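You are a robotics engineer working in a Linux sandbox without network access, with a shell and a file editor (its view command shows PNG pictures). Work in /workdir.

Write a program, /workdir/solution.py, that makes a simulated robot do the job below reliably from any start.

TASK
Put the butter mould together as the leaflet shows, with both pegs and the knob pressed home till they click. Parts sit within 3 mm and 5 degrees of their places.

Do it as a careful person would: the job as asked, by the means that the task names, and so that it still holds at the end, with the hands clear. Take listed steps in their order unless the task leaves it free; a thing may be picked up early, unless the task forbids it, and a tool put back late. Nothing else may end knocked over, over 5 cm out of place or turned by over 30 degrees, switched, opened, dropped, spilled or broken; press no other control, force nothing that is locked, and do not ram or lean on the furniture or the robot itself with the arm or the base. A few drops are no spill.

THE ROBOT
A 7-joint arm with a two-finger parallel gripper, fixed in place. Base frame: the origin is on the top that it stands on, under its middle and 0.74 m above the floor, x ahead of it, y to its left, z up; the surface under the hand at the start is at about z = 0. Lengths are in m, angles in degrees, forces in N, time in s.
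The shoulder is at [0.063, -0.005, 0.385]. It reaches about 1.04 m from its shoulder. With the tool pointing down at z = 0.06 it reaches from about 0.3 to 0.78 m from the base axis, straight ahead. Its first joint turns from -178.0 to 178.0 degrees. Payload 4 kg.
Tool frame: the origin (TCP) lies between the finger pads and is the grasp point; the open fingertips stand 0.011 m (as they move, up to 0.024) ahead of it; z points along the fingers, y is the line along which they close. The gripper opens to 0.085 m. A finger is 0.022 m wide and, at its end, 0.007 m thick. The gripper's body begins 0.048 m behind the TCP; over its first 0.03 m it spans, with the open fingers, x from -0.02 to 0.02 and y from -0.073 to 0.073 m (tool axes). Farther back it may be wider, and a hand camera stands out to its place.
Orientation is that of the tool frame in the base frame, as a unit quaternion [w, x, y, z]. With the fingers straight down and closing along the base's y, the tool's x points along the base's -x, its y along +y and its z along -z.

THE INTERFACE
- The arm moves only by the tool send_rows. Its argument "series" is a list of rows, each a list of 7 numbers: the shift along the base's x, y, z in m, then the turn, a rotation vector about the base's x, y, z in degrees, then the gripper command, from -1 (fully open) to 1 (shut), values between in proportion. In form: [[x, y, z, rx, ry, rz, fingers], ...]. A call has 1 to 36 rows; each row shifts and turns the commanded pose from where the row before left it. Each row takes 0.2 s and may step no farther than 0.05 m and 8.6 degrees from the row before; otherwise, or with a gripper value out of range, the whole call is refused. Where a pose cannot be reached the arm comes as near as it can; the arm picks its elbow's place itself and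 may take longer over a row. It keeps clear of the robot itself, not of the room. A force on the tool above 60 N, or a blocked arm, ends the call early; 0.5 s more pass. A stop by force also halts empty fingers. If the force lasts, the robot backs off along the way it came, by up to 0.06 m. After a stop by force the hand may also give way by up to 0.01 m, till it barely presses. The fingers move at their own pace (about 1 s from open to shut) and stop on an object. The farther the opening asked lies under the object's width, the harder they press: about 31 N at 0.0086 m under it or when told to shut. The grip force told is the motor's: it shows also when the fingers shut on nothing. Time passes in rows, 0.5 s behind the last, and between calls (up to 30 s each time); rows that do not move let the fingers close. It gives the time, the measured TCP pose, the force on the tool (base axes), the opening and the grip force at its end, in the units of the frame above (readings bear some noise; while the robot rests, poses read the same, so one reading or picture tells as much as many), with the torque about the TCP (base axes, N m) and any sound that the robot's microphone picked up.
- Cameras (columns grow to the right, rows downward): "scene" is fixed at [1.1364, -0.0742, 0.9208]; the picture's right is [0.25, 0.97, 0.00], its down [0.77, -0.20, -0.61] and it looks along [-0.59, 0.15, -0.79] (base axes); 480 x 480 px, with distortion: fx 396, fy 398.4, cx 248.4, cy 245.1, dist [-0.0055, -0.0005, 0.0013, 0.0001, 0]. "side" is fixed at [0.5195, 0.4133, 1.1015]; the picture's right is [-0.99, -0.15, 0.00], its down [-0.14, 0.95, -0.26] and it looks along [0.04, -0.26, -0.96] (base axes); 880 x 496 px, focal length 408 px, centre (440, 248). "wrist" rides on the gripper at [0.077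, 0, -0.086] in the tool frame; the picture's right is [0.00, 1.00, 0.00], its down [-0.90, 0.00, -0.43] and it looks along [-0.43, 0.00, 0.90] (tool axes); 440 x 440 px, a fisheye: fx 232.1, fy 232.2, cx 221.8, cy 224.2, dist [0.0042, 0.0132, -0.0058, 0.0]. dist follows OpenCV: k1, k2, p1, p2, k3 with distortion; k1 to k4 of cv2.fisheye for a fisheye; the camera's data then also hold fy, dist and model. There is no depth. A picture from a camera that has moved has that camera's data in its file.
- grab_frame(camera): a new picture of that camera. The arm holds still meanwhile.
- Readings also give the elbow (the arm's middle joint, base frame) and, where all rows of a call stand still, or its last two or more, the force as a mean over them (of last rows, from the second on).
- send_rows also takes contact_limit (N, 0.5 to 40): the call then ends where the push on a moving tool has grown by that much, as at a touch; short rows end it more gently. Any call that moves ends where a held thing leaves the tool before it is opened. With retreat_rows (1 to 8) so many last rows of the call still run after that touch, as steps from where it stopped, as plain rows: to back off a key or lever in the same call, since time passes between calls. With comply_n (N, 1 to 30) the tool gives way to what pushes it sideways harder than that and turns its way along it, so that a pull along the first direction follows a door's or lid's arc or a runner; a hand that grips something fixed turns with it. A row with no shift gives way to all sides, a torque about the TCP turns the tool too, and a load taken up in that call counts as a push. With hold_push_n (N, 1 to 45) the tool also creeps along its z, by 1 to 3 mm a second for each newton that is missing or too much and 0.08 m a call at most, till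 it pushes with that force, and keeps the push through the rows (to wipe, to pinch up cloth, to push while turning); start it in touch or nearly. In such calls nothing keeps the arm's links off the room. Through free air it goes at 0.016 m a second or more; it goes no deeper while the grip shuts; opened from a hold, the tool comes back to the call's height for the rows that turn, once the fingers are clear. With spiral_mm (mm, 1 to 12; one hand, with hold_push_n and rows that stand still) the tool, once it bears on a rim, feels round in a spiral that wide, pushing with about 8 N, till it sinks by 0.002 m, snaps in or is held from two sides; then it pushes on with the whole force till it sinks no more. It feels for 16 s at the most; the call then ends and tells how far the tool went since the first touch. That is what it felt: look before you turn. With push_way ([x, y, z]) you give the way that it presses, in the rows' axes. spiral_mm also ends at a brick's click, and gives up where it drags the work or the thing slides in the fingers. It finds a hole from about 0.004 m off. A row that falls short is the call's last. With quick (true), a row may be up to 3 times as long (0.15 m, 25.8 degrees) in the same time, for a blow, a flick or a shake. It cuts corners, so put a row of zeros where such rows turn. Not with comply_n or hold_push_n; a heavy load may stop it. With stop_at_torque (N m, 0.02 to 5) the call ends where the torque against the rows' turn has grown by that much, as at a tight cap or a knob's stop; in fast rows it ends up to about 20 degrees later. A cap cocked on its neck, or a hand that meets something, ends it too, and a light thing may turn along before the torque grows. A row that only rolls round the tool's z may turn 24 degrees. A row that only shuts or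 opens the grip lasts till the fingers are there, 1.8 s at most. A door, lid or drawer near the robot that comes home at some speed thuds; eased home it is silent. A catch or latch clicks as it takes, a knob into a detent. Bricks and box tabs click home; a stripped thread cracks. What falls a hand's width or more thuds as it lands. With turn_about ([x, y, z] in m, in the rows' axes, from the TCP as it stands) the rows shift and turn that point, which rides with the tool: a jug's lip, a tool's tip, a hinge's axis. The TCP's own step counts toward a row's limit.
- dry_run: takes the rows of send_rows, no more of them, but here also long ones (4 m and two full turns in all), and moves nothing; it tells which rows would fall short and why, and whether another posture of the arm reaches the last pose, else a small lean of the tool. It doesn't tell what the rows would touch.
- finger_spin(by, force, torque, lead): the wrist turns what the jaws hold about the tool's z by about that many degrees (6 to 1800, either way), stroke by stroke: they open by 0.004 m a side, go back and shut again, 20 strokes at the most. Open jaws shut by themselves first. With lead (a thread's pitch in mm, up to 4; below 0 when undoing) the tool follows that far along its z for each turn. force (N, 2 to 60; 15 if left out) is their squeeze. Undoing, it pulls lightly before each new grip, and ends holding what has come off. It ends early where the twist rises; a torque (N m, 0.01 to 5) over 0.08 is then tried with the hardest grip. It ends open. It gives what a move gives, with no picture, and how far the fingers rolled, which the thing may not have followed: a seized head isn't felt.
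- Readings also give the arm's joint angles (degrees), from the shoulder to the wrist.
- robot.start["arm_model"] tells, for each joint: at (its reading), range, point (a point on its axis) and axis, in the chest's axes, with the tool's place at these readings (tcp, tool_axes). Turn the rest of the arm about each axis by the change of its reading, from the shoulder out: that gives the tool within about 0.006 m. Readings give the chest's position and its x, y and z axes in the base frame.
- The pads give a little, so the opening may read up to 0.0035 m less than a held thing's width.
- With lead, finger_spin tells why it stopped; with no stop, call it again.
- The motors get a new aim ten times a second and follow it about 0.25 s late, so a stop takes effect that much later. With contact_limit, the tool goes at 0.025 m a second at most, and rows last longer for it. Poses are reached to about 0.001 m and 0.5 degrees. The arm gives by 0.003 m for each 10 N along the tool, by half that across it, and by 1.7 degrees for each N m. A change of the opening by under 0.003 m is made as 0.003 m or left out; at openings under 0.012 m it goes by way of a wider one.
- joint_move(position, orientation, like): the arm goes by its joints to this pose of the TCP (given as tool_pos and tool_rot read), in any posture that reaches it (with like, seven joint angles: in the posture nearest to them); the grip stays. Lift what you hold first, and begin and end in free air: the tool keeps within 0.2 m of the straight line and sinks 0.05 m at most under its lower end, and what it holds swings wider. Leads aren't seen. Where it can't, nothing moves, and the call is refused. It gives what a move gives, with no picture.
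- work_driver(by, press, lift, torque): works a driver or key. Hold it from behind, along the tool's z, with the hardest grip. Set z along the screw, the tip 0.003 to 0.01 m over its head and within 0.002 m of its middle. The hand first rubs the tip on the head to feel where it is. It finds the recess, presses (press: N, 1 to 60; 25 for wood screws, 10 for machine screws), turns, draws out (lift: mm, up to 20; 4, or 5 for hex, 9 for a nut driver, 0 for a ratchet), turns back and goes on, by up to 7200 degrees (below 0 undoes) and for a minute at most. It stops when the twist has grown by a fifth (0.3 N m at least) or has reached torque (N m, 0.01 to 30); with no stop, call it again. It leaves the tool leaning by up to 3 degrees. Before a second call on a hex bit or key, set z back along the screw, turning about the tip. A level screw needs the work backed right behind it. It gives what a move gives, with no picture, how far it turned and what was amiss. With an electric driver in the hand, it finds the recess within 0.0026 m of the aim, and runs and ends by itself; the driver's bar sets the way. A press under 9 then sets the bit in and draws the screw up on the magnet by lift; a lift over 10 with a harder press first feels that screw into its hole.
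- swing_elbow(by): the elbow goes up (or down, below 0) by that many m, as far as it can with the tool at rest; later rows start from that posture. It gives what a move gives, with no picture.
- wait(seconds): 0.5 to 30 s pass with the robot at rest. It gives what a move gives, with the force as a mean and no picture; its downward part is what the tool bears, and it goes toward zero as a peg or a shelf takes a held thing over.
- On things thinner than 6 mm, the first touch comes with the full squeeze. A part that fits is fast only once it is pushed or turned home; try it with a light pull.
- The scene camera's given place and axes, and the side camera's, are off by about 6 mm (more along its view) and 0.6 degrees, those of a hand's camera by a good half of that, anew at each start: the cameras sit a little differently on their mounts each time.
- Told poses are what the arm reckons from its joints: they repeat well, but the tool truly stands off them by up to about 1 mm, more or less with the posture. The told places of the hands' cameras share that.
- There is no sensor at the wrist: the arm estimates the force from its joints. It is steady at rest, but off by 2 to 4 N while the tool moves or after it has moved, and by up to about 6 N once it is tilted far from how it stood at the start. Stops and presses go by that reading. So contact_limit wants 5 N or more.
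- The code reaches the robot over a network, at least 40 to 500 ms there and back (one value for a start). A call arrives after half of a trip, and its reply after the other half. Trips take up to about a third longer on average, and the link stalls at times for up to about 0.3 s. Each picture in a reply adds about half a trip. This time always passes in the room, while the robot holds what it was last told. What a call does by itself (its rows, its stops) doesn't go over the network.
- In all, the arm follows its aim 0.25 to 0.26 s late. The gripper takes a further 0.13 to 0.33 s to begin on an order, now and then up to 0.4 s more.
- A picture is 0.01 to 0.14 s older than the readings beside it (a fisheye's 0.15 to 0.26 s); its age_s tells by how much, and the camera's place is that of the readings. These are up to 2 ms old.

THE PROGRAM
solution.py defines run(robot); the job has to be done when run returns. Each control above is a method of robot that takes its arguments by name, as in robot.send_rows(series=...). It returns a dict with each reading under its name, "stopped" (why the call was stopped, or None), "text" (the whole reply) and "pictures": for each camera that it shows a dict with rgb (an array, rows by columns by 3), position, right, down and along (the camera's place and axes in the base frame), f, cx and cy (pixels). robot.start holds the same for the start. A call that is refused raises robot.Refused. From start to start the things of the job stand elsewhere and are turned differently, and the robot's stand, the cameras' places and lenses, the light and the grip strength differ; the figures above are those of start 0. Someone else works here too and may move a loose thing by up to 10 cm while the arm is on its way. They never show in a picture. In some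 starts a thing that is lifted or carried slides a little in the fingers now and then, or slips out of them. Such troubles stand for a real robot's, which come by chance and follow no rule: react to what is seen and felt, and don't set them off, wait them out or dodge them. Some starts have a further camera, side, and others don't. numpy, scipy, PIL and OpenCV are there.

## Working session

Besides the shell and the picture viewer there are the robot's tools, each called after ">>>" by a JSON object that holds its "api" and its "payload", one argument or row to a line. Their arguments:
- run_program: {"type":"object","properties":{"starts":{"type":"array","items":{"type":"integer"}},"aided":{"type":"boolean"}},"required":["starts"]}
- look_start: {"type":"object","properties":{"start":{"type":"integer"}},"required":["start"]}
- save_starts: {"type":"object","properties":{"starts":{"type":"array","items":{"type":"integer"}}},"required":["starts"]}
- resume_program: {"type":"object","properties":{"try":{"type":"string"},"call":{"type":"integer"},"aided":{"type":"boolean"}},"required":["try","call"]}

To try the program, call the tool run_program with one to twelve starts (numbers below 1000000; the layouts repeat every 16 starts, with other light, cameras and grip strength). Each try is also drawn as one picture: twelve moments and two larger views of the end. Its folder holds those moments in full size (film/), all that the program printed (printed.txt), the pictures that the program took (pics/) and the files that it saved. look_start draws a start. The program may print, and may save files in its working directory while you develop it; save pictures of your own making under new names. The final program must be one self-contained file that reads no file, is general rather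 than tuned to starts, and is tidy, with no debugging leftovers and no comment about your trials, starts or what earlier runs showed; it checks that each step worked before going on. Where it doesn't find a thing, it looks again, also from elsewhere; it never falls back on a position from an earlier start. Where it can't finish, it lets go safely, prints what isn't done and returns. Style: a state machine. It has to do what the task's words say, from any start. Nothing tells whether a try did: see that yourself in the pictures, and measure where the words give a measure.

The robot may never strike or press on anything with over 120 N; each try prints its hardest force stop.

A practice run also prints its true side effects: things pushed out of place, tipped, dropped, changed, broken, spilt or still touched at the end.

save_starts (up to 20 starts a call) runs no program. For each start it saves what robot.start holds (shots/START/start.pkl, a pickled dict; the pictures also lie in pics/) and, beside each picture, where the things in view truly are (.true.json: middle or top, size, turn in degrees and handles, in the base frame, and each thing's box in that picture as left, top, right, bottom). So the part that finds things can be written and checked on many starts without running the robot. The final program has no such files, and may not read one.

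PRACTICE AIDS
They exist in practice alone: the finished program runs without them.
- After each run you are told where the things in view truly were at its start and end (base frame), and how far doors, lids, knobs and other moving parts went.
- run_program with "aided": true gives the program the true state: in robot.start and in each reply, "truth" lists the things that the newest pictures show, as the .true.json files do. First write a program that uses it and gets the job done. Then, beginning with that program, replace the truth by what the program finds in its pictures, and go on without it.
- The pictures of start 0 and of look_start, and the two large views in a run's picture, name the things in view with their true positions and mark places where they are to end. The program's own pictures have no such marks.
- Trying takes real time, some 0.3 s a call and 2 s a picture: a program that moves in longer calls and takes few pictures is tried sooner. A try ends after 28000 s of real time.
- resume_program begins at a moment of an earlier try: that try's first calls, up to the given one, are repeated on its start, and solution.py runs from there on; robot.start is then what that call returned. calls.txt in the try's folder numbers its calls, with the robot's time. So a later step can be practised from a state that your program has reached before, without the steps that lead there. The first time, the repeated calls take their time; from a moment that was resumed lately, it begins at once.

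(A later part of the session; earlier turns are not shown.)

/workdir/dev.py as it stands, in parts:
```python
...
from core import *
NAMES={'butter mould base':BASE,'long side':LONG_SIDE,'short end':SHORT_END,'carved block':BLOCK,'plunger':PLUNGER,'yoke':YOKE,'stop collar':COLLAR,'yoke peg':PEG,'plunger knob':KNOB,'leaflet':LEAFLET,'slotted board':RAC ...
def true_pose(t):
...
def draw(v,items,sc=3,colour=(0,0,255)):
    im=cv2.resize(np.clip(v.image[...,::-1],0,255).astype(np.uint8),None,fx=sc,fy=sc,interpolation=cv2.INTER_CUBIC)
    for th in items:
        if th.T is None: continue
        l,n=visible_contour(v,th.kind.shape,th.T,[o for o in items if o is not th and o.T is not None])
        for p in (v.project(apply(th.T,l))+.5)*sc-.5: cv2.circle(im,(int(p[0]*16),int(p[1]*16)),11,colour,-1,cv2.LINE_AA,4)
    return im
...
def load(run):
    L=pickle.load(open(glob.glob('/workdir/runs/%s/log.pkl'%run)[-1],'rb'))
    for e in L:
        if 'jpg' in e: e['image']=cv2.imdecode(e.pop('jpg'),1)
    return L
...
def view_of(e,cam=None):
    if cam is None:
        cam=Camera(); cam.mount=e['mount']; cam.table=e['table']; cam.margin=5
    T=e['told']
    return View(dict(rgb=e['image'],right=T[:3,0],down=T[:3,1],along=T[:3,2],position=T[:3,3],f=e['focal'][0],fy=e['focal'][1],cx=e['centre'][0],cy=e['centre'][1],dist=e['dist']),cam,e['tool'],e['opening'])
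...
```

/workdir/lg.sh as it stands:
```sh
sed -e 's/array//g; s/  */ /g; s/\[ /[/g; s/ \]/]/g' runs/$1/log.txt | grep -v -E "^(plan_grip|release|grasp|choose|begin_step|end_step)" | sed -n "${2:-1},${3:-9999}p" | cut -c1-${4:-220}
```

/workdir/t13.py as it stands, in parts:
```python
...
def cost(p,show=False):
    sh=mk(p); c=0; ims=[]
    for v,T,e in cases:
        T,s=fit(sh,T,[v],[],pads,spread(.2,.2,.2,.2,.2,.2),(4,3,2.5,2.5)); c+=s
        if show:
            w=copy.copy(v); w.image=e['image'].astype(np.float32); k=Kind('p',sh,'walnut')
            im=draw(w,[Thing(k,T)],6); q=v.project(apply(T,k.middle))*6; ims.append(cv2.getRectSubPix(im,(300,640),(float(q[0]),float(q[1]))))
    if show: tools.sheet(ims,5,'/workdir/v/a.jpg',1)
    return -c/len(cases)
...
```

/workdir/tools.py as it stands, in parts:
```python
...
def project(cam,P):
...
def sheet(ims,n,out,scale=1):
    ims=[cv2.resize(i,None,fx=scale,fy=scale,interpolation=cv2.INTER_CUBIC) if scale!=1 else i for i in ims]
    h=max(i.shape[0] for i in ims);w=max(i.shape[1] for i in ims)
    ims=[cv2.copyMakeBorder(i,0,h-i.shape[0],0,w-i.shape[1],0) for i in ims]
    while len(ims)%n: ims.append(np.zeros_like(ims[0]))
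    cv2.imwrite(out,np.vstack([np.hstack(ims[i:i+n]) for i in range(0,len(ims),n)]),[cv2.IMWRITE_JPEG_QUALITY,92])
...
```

```bash
cd /workdir; sh lg.sh 015_start11 1 400 170
```

```text
survey t0.0 pic 0
 cpu 24.1
calibrate t26.6 pic 7
 mount [-0.33 4.23 5. -0.06 -0.12 -0.04] missing []
locate carved block t77.3 pic 11
 track carved block True [350. 319. 18.] by [-1. -1. 1.] TRUE-est [-0.7 -0.5 0.] tilt 0/0.0 yaw 134.0/134.0
 plan 2.3 direct True w51 open 61 tilt 0 tcp [-0. 0. 31.]
approach carved block t89.5 pic 13
 send 1 {} t108 z38.9 off [-0. -0.1 -0.] F [-0.5 -1.4 0.] w50.7 
lift carved block t107.7 pic 14
 part SLID [0.3 0.5 1.5 -0. -1.5 0.1] TRUE-est [-0.2 0.5 1.5] tilt 0/1.4 yaw 134.0/133.6
carry carved block t111.7 pic 15
 stance 0.1 tilt 1 early 0
align carved block t122.7 pic 15
 part [0.2 0.5 1.5 -0. -1.5 0.1] TRUE-est [1.1 0.2 1.5] tilt 1/0.2 yaw -40.0/-40.4
 part SLID [-0. -0.8 0.5 0.3 0.4 -0.] TRUE-est [-0.2 -0.6 0.6] tilt 2/2.2 yaw -40.0/-40.2
carry carved block t125.6 pic 17
 stance 0.2 tilt 1 early 0
align carved block t138.1 pic 17
 part SLID [-0.1 -0.4 -2.2 0.1 2.3 -0.1] TRUE-est [1. -0.5 -2.3] tilt 0/1.9 yaw 140.0/139.9
carry carved block t138.1 pic 18
 stance 4.9 tilt 2 early 0
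align carved block t150.2 pic 18
 part SLID [-0.5 -0.6 1.6 0.3 -0.3 0.1] TRUE-est [0.9 -0.3 1.3] tilt 2/2.7 yaw -41.0/-40.8
carry carved block t150.2 pic 19
 stance 0.1 tilt 0 early -0
align carved block t162.3 pic 19
 part [-0.4 -0.5 1.5 0.3 -0.3 0.] TRUE-est [-0.4 1. 1.2] tilt 0/0.3 yaw 140.0/139.8
 part SLID [-0.1 -0. -0.3 0.2 0.9 0.1] TRUE-est [0.3 0.1 -0.1] tilt 0/1.0 yaw 140.0/139.8
carry carved block t165.1 pic 21
 stance 0.5 tilt 1 early 0
align carved block t168.4 pic 21
 part [-0.2 -0. -0.3 0.2 0.8 0.1] TRUE-est [0.6 -0.3 -0.9] tilt 1/0.3 yaw 140.0/139.8
 part [-0.2 -0. -0.3 0.2 0.8 0.1] TRUE-est [0.8 -0.1 -0.5] tilt 1/0.2 yaw 140.0/139.7
 part [-0.2 -0. -0.3 0.2 0.8 0.1] TRUE-est [1.1 0.7 -0.8] tilt 1/0.3 yaw 140.0/139.8
insert carved block t174.8 pic 24
 lowered [0. 0.] to 0.0: 0.7
 at [0.5 0.7 0.7 0.1 -0.6 0.1]
check carved block t183.1 pic 24
 in_place True 0.6 mm 0.8 deg TRUE-est [0.3 0.1 -0.2] tilt 0/0.0 yaw 140.0/139.6
locate long side t183.1 pic 25
 track long side True [676. -94. 40.] by [-1. 0. 1.] TRUE-est [0. 0.3 -0.] tilt 0/0.0 yaw 140.0/140.0
 plan 0.2 direct True w12 open 22 tilt 0 tcp [-0. 0. 63.]
approach long side t194.0 pic 27
 send 1 {} t208 z71.4 off [-0.1 0.1 -0.1] F [-0.8 -1.2 -0.3] w12.0 
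lift long side t208.3 pic 28
 part [-0. -0.1 0. -0. 0.1 -0.2] TRUE-est [0.1 -0.5 0.1] tilt 0/0.1 yaw 140.0/-39.7
carry long side t212.0 pic 29
 stance 0.0 tilt 0 early 0
align long side t216.9 pic 29
 part [0. -0.1 0. -0. 0. -0.2] TRUE-est [-0.3 -0.2 0.5] tilt 0/0.1 yaw 139.0/-40.6
 part [0. -0.1 0. -0. -0. -0.2] TRUE-est [0.1 -0.1 0.9] tilt 0/0.1 yaw 139.0/-40.7
 part [0. -0.1 0. -0. -0. -0.2] TRUE-est [0.4 -0.1 0.5] tilt 0/0.1 yaw 140.0/-40.2
insert long side t222.4 pic 32
 lowered [0. 0.] to -3.0: -0.1
 at [0.3 0.1 -0.1 0. -0.1 0.2]
check long side t233.3 pic 32
 in_place True 0.5 mm 0.2 deg TRUE-est [0.4 0.9 -0.1] tilt 0/0.0 yaw 140.0/139.6
locate long side t233.3 pic 33
 track long side True [710. -53. 40.] by [-0. 0. 0.] TRUE-est [-0.2 -0.1 -0.] tilt 0/0.0 yaw 140.0/140.0
 plan 0.2 direct True w12 open 22 tilt 0 tcp [-0. 0. 63.]
approach long side t240.6 pic 35
 send 1 {} t254 z71.8 off [-0.3 0.1 0.2] F [-0.6 -1.3 1.9] w12.0 
lift long side t254.3 pic 36
 part [0.1 -0.1 0. -0. 0. -0.2] TRUE-est [0.6 -0. -0.5] tilt 0/0.3 yaw 140.0/-39.7
carry long side t258.2 pic 37
 stance 0.0 tilt 0 early 0
align long side t269.4 pic 37
 part SLID [0.5 0.5 -0.9 -0. 0.9 0.3] TRUE-est [0.8 -0.4 -0.6] tilt 0/0.9 yaw -41.0/139.0
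 mould True [1.1 0.54 -0.14 0.01]
carry long side t269.4 pic 38
 stance 0.0 tilt 1 early -0
align long side t281.4 pic 38
 part SLID [0.8 -0.2 2. -0.3 -0. -0.2] TRUE-est [0.2 -0. 1.9] tilt 1/1.2 yaw 140.0/-39.7
 mould True [-0.78 -0.49 -0.02 -0.05]
carry long side t281.4 pic 39
 stance 0.0 tilt 0 early -0
align long side t284.1 pic 39
 part [0.8 -0.1 2. -0.3 0. -0.3] TRUE-est [0.4 0.3 2.] tilt 0/0.3 yaw 139.0/-40.6
 part SLID [1.1 -0.2 -0.7 -0.2 -0.1 0.] TRUE-est [-0.1 0.5 -0.6] tilt 0/0.2 yaw 139.0/-40.9
carry long side t286.5 pic 41
 stance 0.0 tilt 0 early 0
align long side t289.2 pic 41
 part [1.1 -0.2 -0.6 -0.2 -0.1 0.] TRUE-est [-0. 0.5 -0.3] tilt 1/0.3 yaw 140.0/-40.2
 part [1.1 -0.2 -0.6 -0.2 -0.1 0.] TRUE-est [-0.7 0.5 -1.2] tilt 0/0.3 yaw 140.0/-40.2
 part [1.2 -0.2 -0.6 -0.2 -0.1 0.] TRUE-est [-0.7 0.5 -0.7] tilt 0/0.2 yaw 140.0/-40.2
insert long side t294.6 pic 44
 send 17 {'contact_limit': 8} t300 z89.6 off [0.1 -0.3 3.6] F [-3. -2.6 4.6] w12.0 
 lowered [0. 0.] to -3.0: 0.6
 at [0.7 -0.4 0.6 -0.2 -0.4 -0.1]
 send 10 {} t304 z156.2 off [-0.3 0.1 -3.4] F [-1.1 0.9 -2.7] w21.9 
check long side t305.8 pic 44
 in_place True 0.4 mm 0.0 deg TRUE-est [-0. 0.2 -0.] tilt 0/0.0 yaw 140.0/139.5
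locate short end t305.8 pic 45
 track short end True [745. -11. 37.] by [-0. 0. -0.] TRUE-est [0.3 -0.6 0.] tilt 0/0.0 yaw 140.0/140.0
 plan 2.8 direct True w12 open 22 tilt 0 tcp [-0. 0. 59.]
approach short end t313.0 pic 47
 send 1 {} t328 z67.8 off [-0.4 0. 0.2] F [-1.6 -1.2 0.] w12.0 
lift short end t327.9 pic 48
 part [0. -0.1 -0. -0. -0. -0.3] TRUE-est [0.2 0.4 -0.2] tilt 0/0.1 yaw 140.0/140.1
carry short end t331.6 pic 49
 stance 2.8 tilt 0 early 0
align short end t340.4 pic 49
 part [0.1 -0. -0. -0. -0. -0.] TRUE-est [0.3 -0.3 -0.5] tilt 0/0.1 yaw 49.0/49.1
 part [0. 0. -0. 0. -0. 0.] TRUE-est [-0.2 -0.6 -0.6] tilt 0/0.2 yaw 50.0/49.5
 part [0. 0. -0. 0. -0. 0.] TRUE-est [-0. 0.5 -0.4] tilt 0/0.4 yaw 50.0/49.5
insert short end t345.2 pic 52
 send 6 {'contact_limit': 8} t356 z92.0 off [0.5 -0.3 3.2] F [-1.3 0.8 0.6] w12.0 STOP row 6: touch 
 lowered [0. 0.] to -3.0: 0.2
 at [-0.1 -0.6 0.2 -0. 0.2 -0.1]
check short end t361.3 pic 52
 in_place True 0.5 mm 0.2 deg TRUE-est [0.6 -0.5 -0.2] tilt 0/0.0 yaw 50.0/-130.5
locate short end t361.3 pic 53
 track short end True [780. 31. 37.] by [1. -0. 0.] TRUE-est [0.2 -0.5 -0.] tilt 0/0.0 yaw 140.0/140.0
 plan 3.5 direct True w12 open 22 tilt 7 tcp [2. 0. 63.]
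approach short end t373.1 pic 55
 send 1 {} t392 z70.6 off [-0.1 -0.5 -0.3] F [-0.7 -0.4 0.3] w12.0 
lift short end t392.2 pic 56
 part [-0. 0.1 0. 0. -0. 0.1] TRUE-est [0.1 -0.2 1.4] tilt 0/0.2 yaw 140.0/139.8
carry short end t396.1 pic 57
 stance 2.6 tilt 7 early -0
align short end t405.2 pic 57
 part [0. 0. 0. 0. -0. 0.] TRUE-est [0.5 0.4 0.4] tilt 0/0.2 yaw 50.0/49.8
 mould True [0.05 -0.78 0.02 0.04]
 part [0.1 -0. -0. -0. -0. -0.] TRUE-est [0.5 0.1 0.6] tilt 0/0.3 yaw 49.0/49.3
 part [0.1 0. -0. 0. -0. 0.] TRUE-est [-0.1 0.2 0.7] tilt 0/0.3 yaw 49.0/49.3
insert short end t410.4 pic 60
 lowered [0. 0.] to -0.0: -0.8
 at [-0.5 0.1 -0.8 -0.2 0.1 0.3]
check short end t425.8 pic 60
 in_place True 0.6 mm 0.5 deg TRUE-est [0.1 -1. -0.2] tilt 0/0.0 yaw 50.0/-130.5
locate plunger t425.8 pic 61
 track plunger True [183. 483. 44.] by [-2. -0. -1.] TRUE-est [-0.5 0.2 0.5] tilt 0/0.0 yaw -134.0/45.9
 plan 1.7 direct True w16 open 26 tilt 0 tcp [0. 0. 79.]
approach plunger t431.7 pic 63
 send 1 {} t448 z79.6 off [0.1 -0.2 0.2] F [0. 0.7 -0.5] w15.9 
lift plunger t447.5 pic 64
 part [0. 0.1 0. -0.2 -0. -0.2] TRUE-est [-1.2 0.5 -0.3] tilt 0/0.1 yaw -134.0/45.9
carry plunger t451.2 pic 65
 stance 0.0 tilt 0 early 0
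align plunger t457.3 pic 65
 part [0.1 0.1 -0. -0.1 0. -0.1] TRUE-est [1.1 0.5 -0.5] tilt 0/0.1 yaw 139.0/-40.9
 part [0.1 0. -0. -0.1 0. -0.1] TRUE-est [0.4 0.6 -0.2] tilt 0/0.1 yaw 140.0/-40.4
 part [0.1 0. 0. -0. 0. -0.1] TRUE-est [0.6 0.6 0.2] tilt 0/0.1 yaw 140.0/-40.4
insert plunger t462.6 pic 68
 lowered [0. 0.] to 0.0: 1.3
 at [0.5 -0.4 1.3 0.1 -0.1 0.2]
check plunger t477.8 pic 68
 in_place True 0.6 mm 0.7 deg TRUE-est [0.5 -0.3 0.7] tilt 0/0.0 yaw 140.0/139.6
locate yoke t477.8 pic 69
 track yoke True [243. 303. 22.] by [1. 0. 0.] TRUE-est [0.1 0.2 -0.] tilt 0/0.0 yaw 134.0/134.0
 track collar False [348. 405. 14.] by [0. 0. 0.] TRUE-est [-0.4 -0.1 -0.] tilt 0/0.0 yaw 32.0/-49.1
 plan 4.0 direct True w50 open 60 tilt 0 tcp [0. 0. -11.]
approach yoke t484.0 pic 71
 send 1 {} t500 z39.7 off [-0.2 -0.1 0.3] F [-0.6 0. -0.1] w50.1 
lift yoke t499.8 pic 72
 part [-0.1 0.5 -0. -0.1 -0.1 0.2] TRUE-est [-0. 0. -0.9] tilt 0/180.0 yaw 134.0/134.2
carry yoke t503.7 pic 73
 stance 2.2 tilt 0 early 0
align yoke t514.0 pic 73
 part [-0.1 0.1 0. 0. -0.1 -0.2] TRUE-est [-0.3 0.6 -0.6] tilt 0/179.9 yaw -40.0/-40.0
 part [-0.1 -0.2 0. 0. -0.1 0.1] TRUE-est [0.5 0.4 -0.1] tilt 0/179.6 yaw -41.0/-40.7
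 part [-0.1 -0.2 0. 0. -0.1 0.1] TRUE-est [-0. 0.3 -0.2] tilt 0/179.9 yaw -41.0/-40.7
insert yoke t519.2 pic 76
 lowered [0. 0.] to 0.0: 0.6
 at [-0.2 -0.1 -0.6 0.1 0. -0.1]
check yoke t533.9 pic 76
 in_place True 0.5 mm 0.2 deg TRUE-est [-0.1 -0.1 -0.] tilt 0/0.0 yaw -40.0/139.6
locate peg t533.9 pic 77
 track peg True [430. 358. 30.] by [-0. -0. 0.] TRUE-est [-0.5 -0.5 0.8] tilt 0/0.0 yaw 134.0/-0.0
 plan 1.8 direct True w18 open 28 tilt 0 tcp [-0. 0. 51.]
approach peg t541.9 pic 79
 send 1 {} t567 z59.0 off [0.3 0.1 -0.2] F [-0.7 -1.5 0.4] w18.0 
lift peg t566.7 pic 80
 part [0.1 0.1 0. 0. 0. 0.] TRUE-est [-1.7 0.6 1.2] tilt 1/0.2 yaw 134.0/0.1
carry peg t570.8 pic 81
 stance 1.1 tilt 0 early 8
align peg t587.3 pic 81
 part [0.1 0. -0. 0. 0. 0.] TRUE-est [-0.2 -0.9 1.1] tilt 1/0.2 yaw -161.0/64.6
 hole [0.88 -0.4]
 part [0.1 -0. 0. 0. 0. 0.] TRUE-est [-0.1 -1.4 1.1] tilt 1/0.1 yaw -161.0/64.5
 hole [-0.25 0.56]
 part [0. -0. -0. 0. 0. 0.] TRUE-est [-0. -1. 1.4] tilt 1/0.3 yaw -161.0/64.5
insert peg t593.0 pic 84
 lowered [-0.25 0.56] to 19.8: 19.9
 lowered [0. 0.] to 8.0: 10.6
 at [-0.5 0.3 10.6 0.1 0.2 -0.1]
press peg t605.4 pic 84
 send 1 {} t609 z192.7 off [0. 0.1 -0.2] F [-1.7 -0.7 -1.6] w0.0 
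 send 36 {'contact_limit': 20} t616 z142.9 off [0.2 0.8 29.7] F [-0.2 -0.1 0.] w0.0 STOP row 23: touch heard: snap
 send 4 {'hold_push_n': 30} t617 z142.6 off [0.7 -0.2 -0.3] F [-9.5 -2.7 31.1] w0.0 
 send 4 {'hold_push_n': 45} t618 z142.5 off [0.1 0. -0.1] F [-14.7 -3.8 46.3] w0.0 
 send 4 {'hold_push_n': 45} t620 z142.5 off [0.1 0. 0.] F [-14.6 -3.9 46.3] w0.0 
 send 8 {} t622 z168.0 off [-0.9 -0.5 -24.5] F [-1. -0.6 -0.3] w0.0 
check peg t624.0 pic 84
press peg t624.0 pic 85
 send 1 {} t628 z193.3 off [-0.1 0.4 0.1] F [-0.5 0.4 -0.9] w0.0 
 send 36 {'contact_limit': 20} t635 z142.9 off [0.3 -0.3 30.] F [-1.9 -0.9 0.9] w0.0 STOP row 23: touch 
 send 4 {'hold_push_n': 30} t636 z142.6 off [0.4 0.1 -0.3] F [-10.6 -2.9 29.6] w0.0 
 send 4 {'hold_push_n': 45} t637 z142.4 off [0.1 -0.1 -0.2] F [-16.6 -3.9 46.6] w0.0 
 send 4 {'hold_push_n': 45} t639 z142.4 off [0.1 0.1 0.] F [-15.9 -3.8 44.9] w0.0 
 send 8 {} t641 z168.1 off [-1.2 -0.5 -24.3] F [0.4 -0.8 -0.2] w0.0 
check peg t643.1 pic 85
 in_place True 0.8 mm 0.2 deg TRUE-est [-0.4 0.6 0.5] tilt 0/0.0 yaw -160.0/139.6
locate peg t643.1 pic 86
 track peg True [511. 421. 10.] by [-1. 0. 1.] TRUE-est [-0.6 -0.5 -0.7] tilt 90/89.2 yaw 22.0/-67.6
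 plan 12.9 direct True w18 open 28 tilt 44 tcp [19. 0. 44.]
approach peg t653.6 pic 88
 send 1 {} t674 z28.1 off [0. -0.3 -0.3] F [-1.7 0.6 -0.4] w17.7 
lift peg t673.9 pic 89
 part [0.1 0.1 0.1 -0.1 0. 0.1] TRUE-est [0. 0.2 -0.5] tilt 90/89.2 yaw 22.0/107.7
carry peg t677.8 pic 90
 stance 5.4 tilt 45 early 14
align peg t688.3 pic 90
 part SLID [2.8 0.2 2.8 -0.3 -2.2 0.1] TRUE-est [0.5 1.2 1.7] tilt 1/2.3 yaw 17.0/94.7
 mould True [0.66 -1.11 -0.23 0.07]
carry peg t688.3 pic 91
 stance 4.6 tilt 43 early 11
align peg t694.2 pic 91
 part [2.7 0.1 2.8 -0.2 -2.3 0.1] TRUE-est [0.7 -0.1 2.2] tilt 3/0.2 yaw -88.0/-10.2
 mould True [-1.31 0.57 -0.3 -0.02]
 hole [0.24 -0.07]
 part [2.7 0.1 2.8 -0.2 -2.3 0.1] TRUE-est [0.9 -0.1 2.] tilt 3/0.2 yaw -88.0/-10.2
 hole [0.08 -0.01]
 part SLID [-0.3 -0.3 1.8 0.1 2.5 0.1] TRUE-est [0.5 -0.7 0.1] tilt 3/4.7 yaw -88.0/-10.9
carry peg t698.2 pic 94
 stance 5.6 tilt 47 early 11
align peg t704.6 pic 94
 part [-0.3 -0.3 1.8 0.1 2.5 0.1] TRUE-est [1.1 0.4 0.5] tilt 2/0.1 yaw 17.0/94.7
 mould True [1.18 -0.28 0.08 0.12]
 hole [0.17 0.07]
 part [-0.3 -0.3 1.7 0.1 2.5 0.1] TRUE-est [1.2 0.5 1.1] tilt 2/0.2 yaw 17.0/94.7
 hole [0.3 0.14]
 part [-0.3 -0.3 1.7 0.1 2.5 0.1] TRUE-est [0.8 0.2 0.9] tilt 2/0.3 yaw 17.0/94.5
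insert peg t709.9 pic 97
 lowered [0.3 0.14] to 19.8: 19.4
 lowered [0. 0.] to 11.0: 11.8
 at [-0.2 0.7 11.7 0. -0.2 0.3]
press peg t721.5 pic 97
 send 1 {} t729 z192.8 off [-0.1 -0.4 -0.1] F [-1.9 -0.5 -0.8] w0.0 
 send 36 {'contact_limit': 20} t735 z143.3 off [0.5 -0.6 30.4] F [-1.2 0.2 -0.8] w0.0 STOP row 22: touch heard: snap
 send 4 {'hold_push_n': 30} t736 z142.8 off [0.3 0.4 -0.5] F [-6.7 -4. 31.5] w0.0 
 send 4 {'hold_push_n': 45} t738 z142.5 off [-0.1 -0.1 -0.3] F [-9.7 -5.9 44.8] w0.0 
 send 4 {'hold_push_n': 45} t739 z142.5 off [0. 0. 0.] F [-9.7 -5.9 44.8] w0.0 
 send 8 {} t741 z171.1 off [-1.1 0.3 -21.4] F [-0.7 -0.1 -0.4] w0.0 
check peg t743.4 pic 97
press peg t743.4 pic 98
 send 1 {} t748 z192.2 off [0.1 0.2 -0.4] F [-1.9 -1.2 -1.7] w0.0 
 send 36 {'contact_limit': 20} t754 z142.8 off [0.4 0.4 29.8] F [-1.2 1.1 0.7] w0.0 STOP row 23: touch 
 send 4 {'hold_push_n': 30} t755 z142.5 off [0.4 -0.1 -0.3] F [-7.2 -1.5 29.8] w0.0 
 send 4 {'hold_push_n': 45} t757 z142.4 off [0. 0. -0.1] F [-10.8 -3.6 45.6] w0.0 
 send 4 {'hold_push_n': 45} t758 z142.4 off [0. 0. 0.] F [-10.8 -3.6 45.7] w0.0 
 send 8 {} t760 z172.2 off [-0.7 -0.3 -20.2] F [-1.1 0. -0.6] w0.0 
check peg t762.3 pic 98
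 in_place True 0.5 mm 0.2 deg TRUE-est [0.2 -0.5 0.5] tilt 0/0.0 yaw 16.0/139.6
locate collar t762.3 pic 99
 track collar True [349. 405. 14.] by [0. -0. -0.] TRUE-est [-0.5 0. 0.] tilt 0/0.0 yaw 32.0/-0.0
 plan 4.6 direct True w32 open 42 tilt 0 tcp [0. 0. -16.]
 cpu 6.7
approach collar t770.4 pic 101
 send 1 {} t792 z35.2 off [-0. 0.1 -0.1] F [-1.3 0. -1.1] w31.2 
lift collar t791.8 pic 102
 part [-0.2 -0.1 -0.1 0. -0.1 0.] TRUE-est [-0.4 -0.3 0.3] tilt 0/179.9 yaw 31.0/-15.2
carry collar t795.9 pic 103
 stance 0.3 tilt 0 early -0
align collar t805.4 pic 103
 part [-0.1 -0. -0.1 0. -0.1 -0.] TRUE-est [-0.1 0.6 0.2] tilt 0/179.9 yaw 111.0/64.8
 part [-0.1 0. -0.1 -0. -0.1 0.] TRUE-est [0.2 0.3 0.5] tilt 0/179.9 yaw 111.0/64.8
 part [-0.1 0. -0.1 -0. -0.1 0.] TRUE-est [0.3 0.3 0.] tilt 0/179.7 yaw 111.0/64.3
insert collar t811.2 pic 106
 lowered [0. 0.] to -0.0: 0.2
 at [0.2 -0.1 -0.2 -0.1 -0.1 -0.1]
check collar t823.1 pic 106
locate collar t823.1 pic 107
 track collar True [483. 149. 106.] by [1. -0. -1.] TRUE-est [-0.1 0.6 1.5] tilt 0/1.9 yaw 110.0/0.0
 in_place True 1.7 mm 1.9 deg TRUE-est [0.7 0.8 0.1] tilt 0/0.0 yaw 110.0/139.6
locate knob t828.2 pic 109
 track knob True [333. 468. 23.] by [-0. -1. 0.] TRUE-est [-0.2 0.1 0.5] tilt 0/0.0 yaw -125.0/-0.0
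 plan 0.2 direct True w36 open 46 tilt 0 tcp [-0. 0. 30.]
approach knob t836.4 pic 111
 send 1 {} t854 z38.3 off [0.1 0.1 0.1] F [-0.6 -1.6 -0.7] w35.1 
lift knob t853.6 pic 112
 part SLID [3.5 -0.2 -3.4 0. -2.6 -0.] TRUE-est [-3.2 0.3 -3.4] tilt 0/2.7 yaw -125.0/0.0
carry knob t857.7 pic 113
 stance 0.0 tilt 3 early -0
align knob t865.3 pic 113
 part [3.6 -0.2 -3.4 0. -2.6 -0.] TRUE-est [-1.7 -1.1 -3.2] tilt 3/0.1 yaw -90.0/34.8
 part [3.6 -0.2 -3.4 0. -2.5 -0.] TRUE-est [-2.3 -1.6 -3.9] tilt 3/0.1 yaw -90.0/34.8
 part [3.6 -0.2 -3.4 0. -2.6 -0.] TRUE-est [-2.2 -1.6 -3.5] tilt 3/0.1 yaw -91.0/34.2
insert knob t871.6 pic 116
 send 11 {'contact_limit': 8} t874 z163.0 off [0.3 -0.1 14.2] F [-0.1 1. -0.2] w35.1 STOP row 5: touch 
 lowered [0. 0.] to -0.0: 14.2
 send 12 {'contact_limit': 8} t879 z153.7 off [0.8 1. 4.9] F [-1.4 0. 1.6] w35.1 STOP row 12: touch 
 lowered [1.3 0.] to -0.0: 4.9
 at [2.4 -0.4 4.9 0. -0.2 -0.2]
press knob t884.2 pic 116
 send 1 {} t888 z224.6 off [-0.3 -0.1 -0.5] F [-0.6 -0.4 0.1] w0.0 
 send 36 {'contact_limit': 20} t894 z174.9 off [0.9 0.3 29.6] F [-1.9 -1.9 0.7] w0.0 STOP row 23: touch heard: snap
 send 4 {'hold_push_n': 30} t896 z174.4 off [0.5 0.1 -0.5] F [-8.7 -3.5 31.2] w0.0 
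 send 4 {'hold_push_n': 45} t897 z174.3 off [0. 0.3 -0.1] F [-12.6 -5.1 45.4] w0.0 
 send 4 {'hold_push_n': 45} t898 z174.3 off [0. -0.1 0.] F [-12.5 -5. 45.3] w0.0 
 send 8 {} t901 z201.7 off [-1.1 -1.1 -22.6] F [-2. 0.3 -1.6] w0.0 
check knob t902.8 pic 116
press knob t902.8 pic 117
 send 1 {} t907 z224.7 off [0.1 0.2 -0.2] F [-0.9 0.1 -0.5] w0.0 
 send 36 {'contact_limit': 20} t914 z174.9 off [0.4 0.3 29.8] F [-1.3 0. 2.1] w0.0 STOP row 23: touch 
 send 4 {'hold_push_n': 30} t915 z174.4 off [0.2 0.3 -0.5] F [-7.8 -2.9 31.1] w0.0 
 send 4 {'hold_push_n': 45} t916 z174.3 off [0.1 0.1 -0.1] F [-11.7 -4.3 45.3] w0.0 
 send 4 {'hold_push_n': 45} t918 z174.3 off [0. 0. 0.] F [-11.7 -4.4 45.3] w0.0 
 send 8 {} t920 z202.8 off [-0.9 -0.3 -21.5] F [-0.8 -0.1 -1.5] w0.0 
check knob t921.8 pic 117
 in_place True 0.4 mm 0.0 deg TRUE-est [0.5 -0.2 0.6] tilt 0/0.0 yaw -91.0/139.6
finish knob t921.8 pic 118
```

View /workdir/runs/015_start11/film.png

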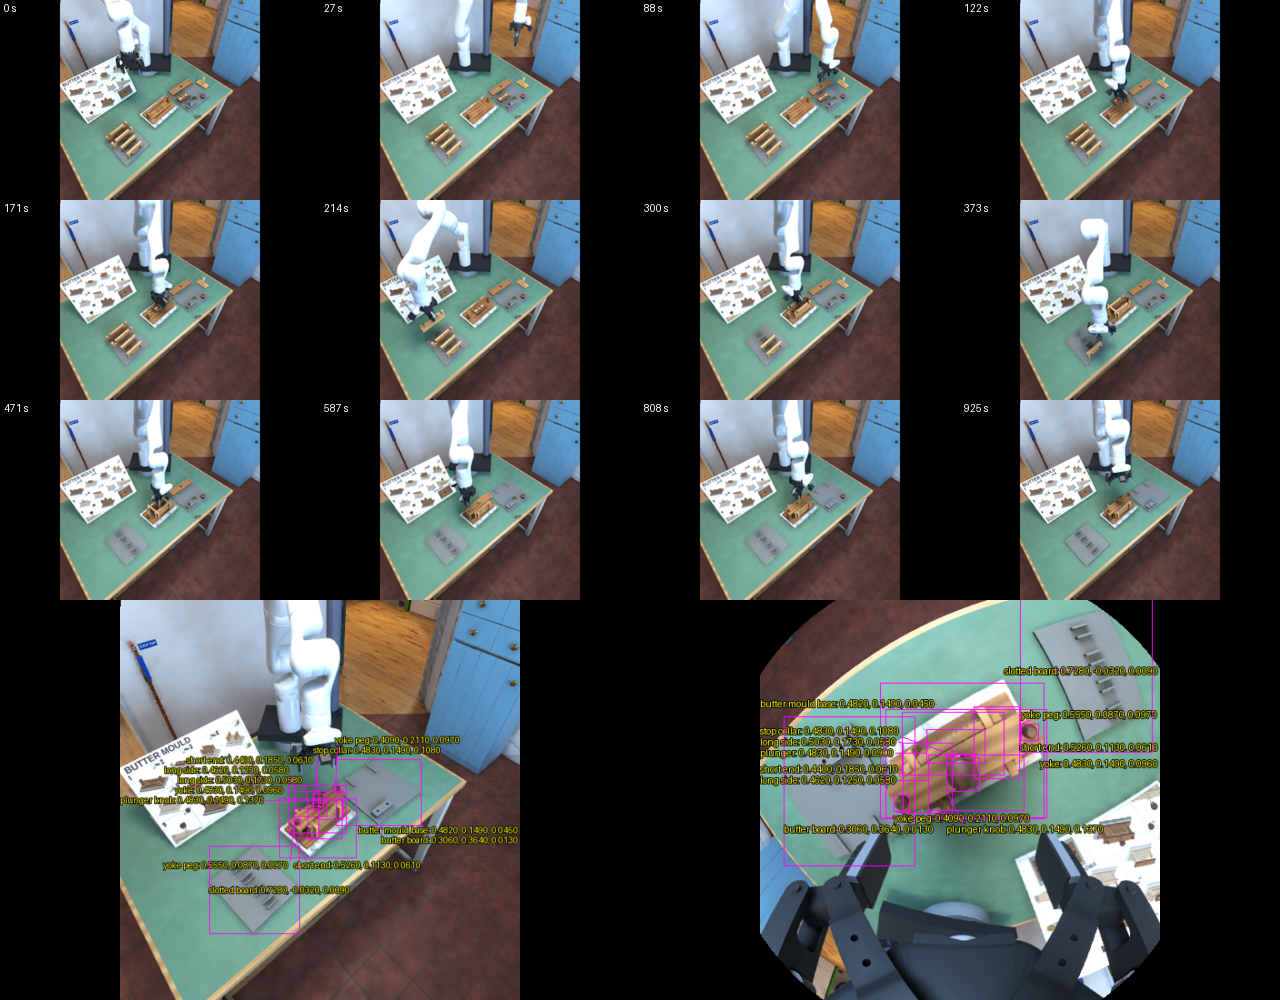

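```bash
cd /workdir; sh lg.sh 015_start0 1 70 210; echo ......; sh lg.sh 015_start1 1 400 200 | grep -n -A60 "locate yoke" | head -75
```

```text
survey t0.0 pic 0
 cpu 23.4
calibrate t31.8 pic 7
 mount [-4.42 2.72 -3.32 -0.19 0.15 0.1] missing []
locate carved block t84.3 pic 11
 track carved block True [407. 252. 18.] by [-1. -1. 1.] TRUE-est [0.3 -0.2 0.] tilt 0/0.0 yaw -30.0/150.3
 plan 2.3 direct True w51 open 61 tilt 0 tcp [-0. 0. 31.]
approach carved block t94.3 pic 13
 send 1 {} t113 z38.8 off [0. -0. 0.] F [-0.7 -0.7 1.8] w50.8 
lift carved block t113.3 pic 14
 part SLID [-0.2 0.5 1.5 -0. -1.1 0.2] TRUE-est [-0.5 -0.8 1.7] tilt 0/1.1 yaw -30.0/149.5
carry carved block t117.6 pic 15
 stance 0.1 tilt 1 early -0
align carved block t130.5 pic 15
 part SLID [-1.4 0. 3.9 0.2 -0.2 -0.] TRUE-est [0.7 -1.2 1.1] tilt 1/1.1 yaw 136.0/-44.4
carry carved block t130.5 pic 16
 stance 0.0 tilt 0 early -0
align carved block t143.5 pic 16
 part [-1.3 0.1 3.9 0.1 -0.2 -0.2] TRUE-est [-0.1 0.4 0.3] tilt 0/0.1 yaw -45.0/135.2
 part [-1.3 0.1 3.9 0.1 -0.1 -0.1] TRUE-est [-0. 0.3 1.] tilt 0/0.1 yaw -45.0/135.2
 part [-1.3 0.1 3.9 0.1 -0.1 -0.1] TRUE-est [-0.2 0.2 0.4] tilt 0/0.1 yaw -45.0/135.1
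insert carved block t151.4 pic 19
 send 8 {'contact_limit': 8} t155 z64.6 off [-0.1 -0.3 3.5] F [-0.9 0.2 -0.9] w50.8 STOP row 8: touch 
 lowered [0. 0.] to -0.0: 3.5
 send 4 {'hold_push_n': 10, 'spiral_mm': 3} t172 z59.4 off [0. -0.5 -5.2] F [-4.8 -1.7 8.9] w51.2 the tool went since the first touch: [-0.0002, -0.0004, -0.0009]
 at [-0.9 0.4 -1.6 -0.3 0.6 -1.2]
 send 10 {} t177 z126.2 off [1.1 0.3 -3.2] F [-1.3 0.3 0.3] w61.2 
check carved block t178.2 pic 19
 in_place True 0.4 mm 1.0 deg TRUE-est [-0.4 -0.8 -0.1] tilt 0/0.0 yaw -46.0/135.2
locate long side t178.2 pic 20
 track long side True [675. -130. 40.] by [-1. -0. 1.] TRUE-est [0.6 -0.4 -0.] tilt 0/0.0 yaw 134.0/134.7
 plan 0.2 direct True w12 open 22 tilt 0 tcp [-0. 0. 63.]
approach long side t190.4 pic 22
 send 1 {} t206 z72.0 off [-0.2 0.1 0.4] F [-1.5 1.1 -1.3] w12.0 
lift long side t206.1 pic 23
 part [0.2 0. 0. 0. 0. -0.1] TRUE-est [-0.3 -0.2 -0.2] tilt 0/0.0 yaw 134.0/-45.4
carry long side t210.4 pic 24
 swing False [14. 38. 0. 94. 0. 48. 122.] [-10.7 53.6 0.3 61.1 -0.2 65.4 -26.6] the held thing left the tool; the commanded pose is now the measured one w0.0
 stance 0.0 tilt 0 early -0
recover long side t214.4 pic 24
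 send 1 {} t215 z193.7 off [0.1 -0.5 0.2] F [-1.3 0.5 0.6] w0.0 
locate long side t219.5 pic 24
 track long side True [634. -137. 14.] by [-39. -21. -1.] TRUE-est [0.9 0. 2.1] tilt 111/90.0 yaw 136.0/-44.0
 cpu 10.0
locate long side t228.8 pic 26
 track long side True [634. -136. 16.] by [0. 1. 2.] TRUE-est [0.6 -1.2 0.4] tilt 111/93.2 yaw 136.0/-43.9
 plan 35.1 direct False w64 open 74 tilt 39 tcp [25. 13. 32.]
approach long side t247.5 pic 28
 send 17 {'contact_limit': 8} t268 z32.4 off [1.1 1. 3.3] F [-3.8 2.2 7.5] w75.2 
 send 10 {} t270 z79.5 off [-0.7 -1.9 -3.7] F [-1.1 -1.5 1.] w74.4 
locate long side t271.8 pic 29
 track long side True [635. -135. 14.] by [1. 0. -2.] TRUE-est [-1.2 -1.5 2.5] tilt 111/98.1 yaw 136.0/-44.4
make_room long side t282.5 pic 31
locate long side t282.5 pic 31
 track long side True [635. -135. 14.] by [-0. 0. 0.] TRUE-est [-0.9 -2. 2.2] tilt 111/100.2 yaw 136.0/-44.1
make_room long side t299.2 pic 33
locate long side t299.2 pic 33
 track long side True [714. -92. 40.] by [-0. -1. 0.] TRUE-est [-0. -1.3 -0.] tilt 0/0.0 yaw 134.0/134.7
 plan 0.2 direct True w12 open 22 tilt 0 tcp [-0. 0. 63.]
approach long side t313.4 pic 35
 send 1 {} t332 z72.2 off [-0.1 -0.1 0.5] F [-0.7 -0.2 1.1] w12.0 
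lift long side t332.1 pic 36
 part [-0. -0.1 0. -0. 0. -0.2] TRUE-est [0.6 -0.2 -1.2] tilt 1/0.0 yaw 135.0/-45.1
carry long side t336.1 pic 37
 stance 0.0 tilt 0 early -0
align long side t348.2 pic 37
 part [0. -0.1 0. -0. 0. -0.2] TRUE-est [0.4 0.4 -1.2] tilt 1/0.2 yaw -45.0/135.0
 part [0. -0. 0. -0. 0. -0.1] TRUE-est [0.5 -0.6 -0.6] tilt 1/0.1 yaw -45.0/135.0
 part [0. 0. 0. 0. 0. 0.] TRUE-est [0.4 -0.7 -0.6] tilt 1/0.1 yaw -45.0/135.2
insert long side t355.1 pic 40
......
126:locate yoke t522.9 pic 61
127- track yoke True [280. 260. 22.] by [1. -0. 0.] TRUE-est [0.7 0.4 -0.] tilt 0/0.0 yaw 135.0/134.8
128- plan 4.0 direct True w50 open 60 tilt 0 tcp [0. 0. -11.]
129-approach yoke t532.1 pic 63
130- send 1 {} t551 z39.6 off [0.3 -0. 0.4] F [0.1 0.1 -1.5] w50.0 
131-lift yoke t551.0 pic 64
132- send 8 {} t553 z63.4 off [-0.4 -0.4 0.2] F [0.7 -0.6 -0.9] w37.2 STOP row 7: the held thing left the tool 
133-recover yoke t553.0 pic 64
134- send 1 {} t554 z63.3 off [0. 0. -0.1] F [0.9 -0.6 -0.6] w0.0 
135:locate yoke t558.4 pic 64
136- track yoke True [280. 259. 22.] by [-0. 0. 7.] TRUE-est [0. -0.1 -0.] tilt 0/180.0 yaw 135.0/134.4
137- plan 4.0 direct True w50 open 60 tilt 0 tcp [0. 0. -11.]
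138-approach yoke t564.9 pic 66
139- send 1 {} t583 z39.9 off [-0.1 0.1 0.5] F [-0.7 2.1 0.] w50.0 
140-lift yoke t583.1 pic 67
141- part [0.2 0. 0.1 -0. -0.1 0.1] TRUE-est [0.2 0.1 -0.5] tilt 0/179.9 yaw 134.0/134.2
142-carry yoke t587.7 pic 68
143- stance 1.9 tilt 0 early -0
144-align yoke t599.6 pic 68
145- part SLID [0.2 -0.2 6. 0. -0.2 0.2] TRUE-est [0.3 -0.6 -0.4] tilt 0/179.8 yaw -42.0/-42.1
146-carry yoke t599.6 pic 69
147- stance 0.0 tilt 0 early -0
148-align yoke t603.1 pic 69
149- part [0.1 -0.2 6. 0. -0.2 0.2] TRUE-est [-0.4 -0.4 -1.] tilt 0/179.7 yaw -42.0/-42.1
150- send 4 {} t606 z187.1 off [-0.3 -0.2 -0.] F [-0.1 -0.4 -0.8] w39.7 STOP row 4: the held thing left the tool 
151-recover yoke t605.8 pic 70
152- send 1 {} t607 z187.2 off [0.1 0.1 0.1] F [0. -0.2 -0.9] w0.0 
153:locate yoke t611.0 pic 70
154- track yoke False [524. 105. 15.] by [0. 0. 0.] TRUE-est [0.9 -0.3 81.] tilt 0/179.7 yaw -46.0/-42.1
155-search yoke t616.3 pic 72
156- cpu 11.7
157-search yoke t653.0 pic 79
158- cpu 10.4
159-search yoke t697.7 pic 86
160- cpu 12.9
161-search yoke t742.2 pic 93
162- cpu 10.2
163-search yoke t786.8 pic 100
164- cpu 7.7
165-search yoke t831.5 pic 107
166- cpu 10.0
167-search yoke t871.3 pic 114
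168- cpu 10.2
169-search yoke t913.0 pic 121
170- cpu 11.5
171-search yoke t956.2 pic 128
172- cpu 11.3
173-search yoke t999.9 pic 135
174- cpu 10.4
175-give_up yoke t1041.0 pic 142
```

```bash
cd /workdir; grep -h "SLID" runs/015_start15/log.txt runs/015_start1/log.txt | sed -e 's/  */ /g' | cut -c1-150 | head -60; tail -5 runs/015_start0/printed.txt; cat runs/015_start0/calls.txt | sed -n 1,5p
```

```text
 part SLID [ 0.2 -0.2 2. 0.1 -1.7 -0. ] TRUE-est [0.7 0.3 2.3] tilt 0/1.8 yaw 46.0/46.2
 part SLID [-2.7 -0.5 1.4 0.1 -0.2 -0.2] TRUE-est [-0.8 1.3 1.2] tilt 90/88.3 yaw 43.0/126.6
 part SLID [-2.3 -0. 0.4 0. 6.6 -0. ] TRUE-est [-0.5 0.4 -0.6] tilt 0/6.6 yaw -69.0/-59.2
 part SLID [ 2.8 0.1 1.1 -0.1 -6.4 -0. ] TRUE-est [-0.1 -0. -1.2] tilt 1/6.4 yaw -70.0/121.1
 part SLID [ 4.5 -0. 3.2 0.2 -6.5 -0.1] TRUE-est [-0. 1.4 1.6] tilt 6/0.5 yaw 65.0/-104.3
 part SLID [-0.8 0.1 3.7 -0. -0.4 -0.1] TRUE-est [ 2.1 -1.1 0.8] tilt 6/6.0 yaw -40.0/151.1
 part SLID [-2.8 0.4 1.6 -0.1 1.1 0.1] TRUE-est [ 0.5 -0. 0.1] tilt 1/1.0 yaw 91.0/-74.2
 part SLID [ 1.6 0.1 0.8 -0. -6.4 0. ] TRUE-est [1. 0.7 0.7] tilt 0/173.6 yaw -18.0/15.9
 part SLID [-1.3 0. 2.6 0. 15. 0. ] TRUE-est [ 0.6 -3.3 0.5] tilt 0/14.9 yaw 171.0/90.9
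 part SLID [-2.3 -0.1 1.7 0.1 3. -0.1] TRUE-est [-0.7 1.9 -1.2] tilt 90/85.0 yaw -180.0/-161.9
 part SLID [-3.7 -0.1 1.8 0.2 11.1 -0.2] TRUE-est [-1.7 2. -0.4] tilt 5/8.2 yaw 50.0/135.6
 part SLID [-0.2 -0.3 1.2 0.1 5.1 -0.1] TRUE-est [-0.1 -2. -0.1] tilt 2/5.2 yaw -162.0/-89.1
 part SLID [-0.6 -0.2 2. -0.1 2.8 -0.4] TRUE-est [-1. -2. 1.3] tilt 0/2.7 yaw -132.0/-131.7
 part SLID [-0.2 0.1 -0.8 0.1 -0.3 0.1] TRUE-est [ 1. 0.4 -1. ] tilt 3/2.9 yaw 48.0/47.6
 part SLID [ 0.6 -0.2 2.1 -0.2 -1.5 0. ] TRUE-est [-0.9 0.4 1.5] tilt 0/1.5 yaw 134.0/134.2
 part SLID [ 0.2 -0.2 6. 0. -0.2 0.2] TRUE-est [ 0.3 -0.6 -0.4] tilt 0/179.8 yaw -42.0/-42.1
Not done: long side, short end, short end, plunger, yoke, peg, peg, collar, knob
| align | recover locate locate locate make_room locate make_room locate | make_room locate make_room locate make_room locate make_room locate make_room locate make_room locate make_room locate make_room locate make_room locate make_room give_up t488
1 1.5 s send_rows
2 6.4 s joint_move
3 11.2 s joint_move
4 12.4 s send_rows
5 12.6 s grab_frame
```

```bash
cd /workdir; cat > k1.py <<'E'
from dev import *
import tools,sys
ims=[]
for run,ns in (('015_start11',(109,111,112,115,116)),('015_start15',(130,132,133,134,136,138,140))):
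    L=load(run)
    for n in ns:
        e=L[n]; v=view_of(e); v.image=np.clip((e['image']/255.)**.6*255,0,255).astype(np.float32)
        T=[T for nm,T in e['things'] if nm=='knob']
        tr=[t for t in e['truth'] if t['name']=='plunger knob']
        if not tr: continue
        print(run,n,e['state'],tr[0])
        c=v.project(np.array(tr[0]['centre']))*5
        im=draw(v,[],5); d=np.linalg.norm(v.eye-tr[0]['centre']); h=int(232*5*.028/d)
        im=cv2.resize(cv2.getRectSubPix(im,(2*h,2*h),(float(c[0]),float(c[1]))),(400,400)); cv2.putText(im,str(n),(5,25),0,1,(255,255,0),2); ims.append(im)
tools.sheet(ims,4,'/workdir/v/a.jpg',1)
E
python k1.py | cut -c1-250
```

```text
015_start11 109 locate {'name': 'plunger knob', 'centre': [0.333, 0.468, 0.023], 'size': [0.036, 0.036, 0.029], 'yaw': -125.0, 'tilt': 0, 'foot_top_z': [0.008, 0.037]}
015_start11 111 approach {'name': 'plunger knob', 'centre': [0.333, 0.468, 0.023], 'size': [0.036, 0.036, 0.029], 'yaw': -125.0, 'tilt': 0, 'foot_top_z': [0.008, 0.037]}
015_start11 112 lift {'name': 'plunger knob', 'centre': [0.332, 0.468, 0.096], 'size': [0.036, 0.036, 0.029], 'yaw': -125.0, 'tilt': 0, 'foot_top_z': [0.081, 0.111]}
015_start11 115 align {'name': 'plunger knob', 'centre': [0.48, 0.148, 0.153], 'size': [0.036, 0.036, 0.029], 'yaw': -91.0, 'tilt': 3, 'foot_top_z': [0.137, 0.169]}
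015_start11 116 check {'name': 'plunger knob', 'centre': [0.483, 0.149, 0.137], 'size': [0.036, 0.036, 0.029], 'yaw': -90.0, 'tilt': 0, 'foot_top_z': [0.122, 0.151]}
015_start15 130 locate {'name': 'plunger knob', 'centre': [0.239, 0.479, 0.018], 'size': [0.036, 0.036, 0.029], 'yaw': 41.0, 'tilt': 90, 'foot_top_z': [-0.003, 0.039]}
015_start15 132 approach {'name': 'plunger knob', 'centre': [0.239, 0.479, 0.018], 'size': [0.036, 0.036, 0.029], 'yaw': 41.0, 'tilt': 90, 'foot_top_z': [-0.003, 0.039]}
015_start15 133 lift {'name': 'plunger knob', 'centre': [0.24, 0.48, 0.09], 'size': [0.036, 0.036, 0.029], 'yaw': 42.0, 'tilt': 90, 'foot_top_z': [0.07, 0.111]}
015_start15 134 align {'name': 'plunger knob', 'centre': [0.42, 0.13, 0.19], 'size': [0.036, 0.036, 0.029], 'yaw': 171.0, 'tilt': 1, 'foot_top_z': [0.175, 0.205]}
015_start15 136 locate {'name': 'plunger knob', 'centre': [0.1, 0.439, 0.018], 'size': [0.036, 0.036, 0.029], 'yaw': -179.0, 'tilt': 90, 'foot_top_z': [-0.003, 0.039]}
015_start15 138 approach {'name': 'plunger knob', 'centre': [0.1, 0.439, 0.018], 'size': [0.036, 0.036, 0.029], 'yaw': -179.0, 'tilt': 90, 'foot_top_z': [-0.003, 0.039]}
015_start15 140 align {'name': 'plunger knob', 'centre': [0.418, 0.135, 0.191], 'size': [0.036, 0.036, 0.029], 'yaw': 50.0, 'tilt': 5, 'foot_top_z': [0.175, 0.207]}
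```

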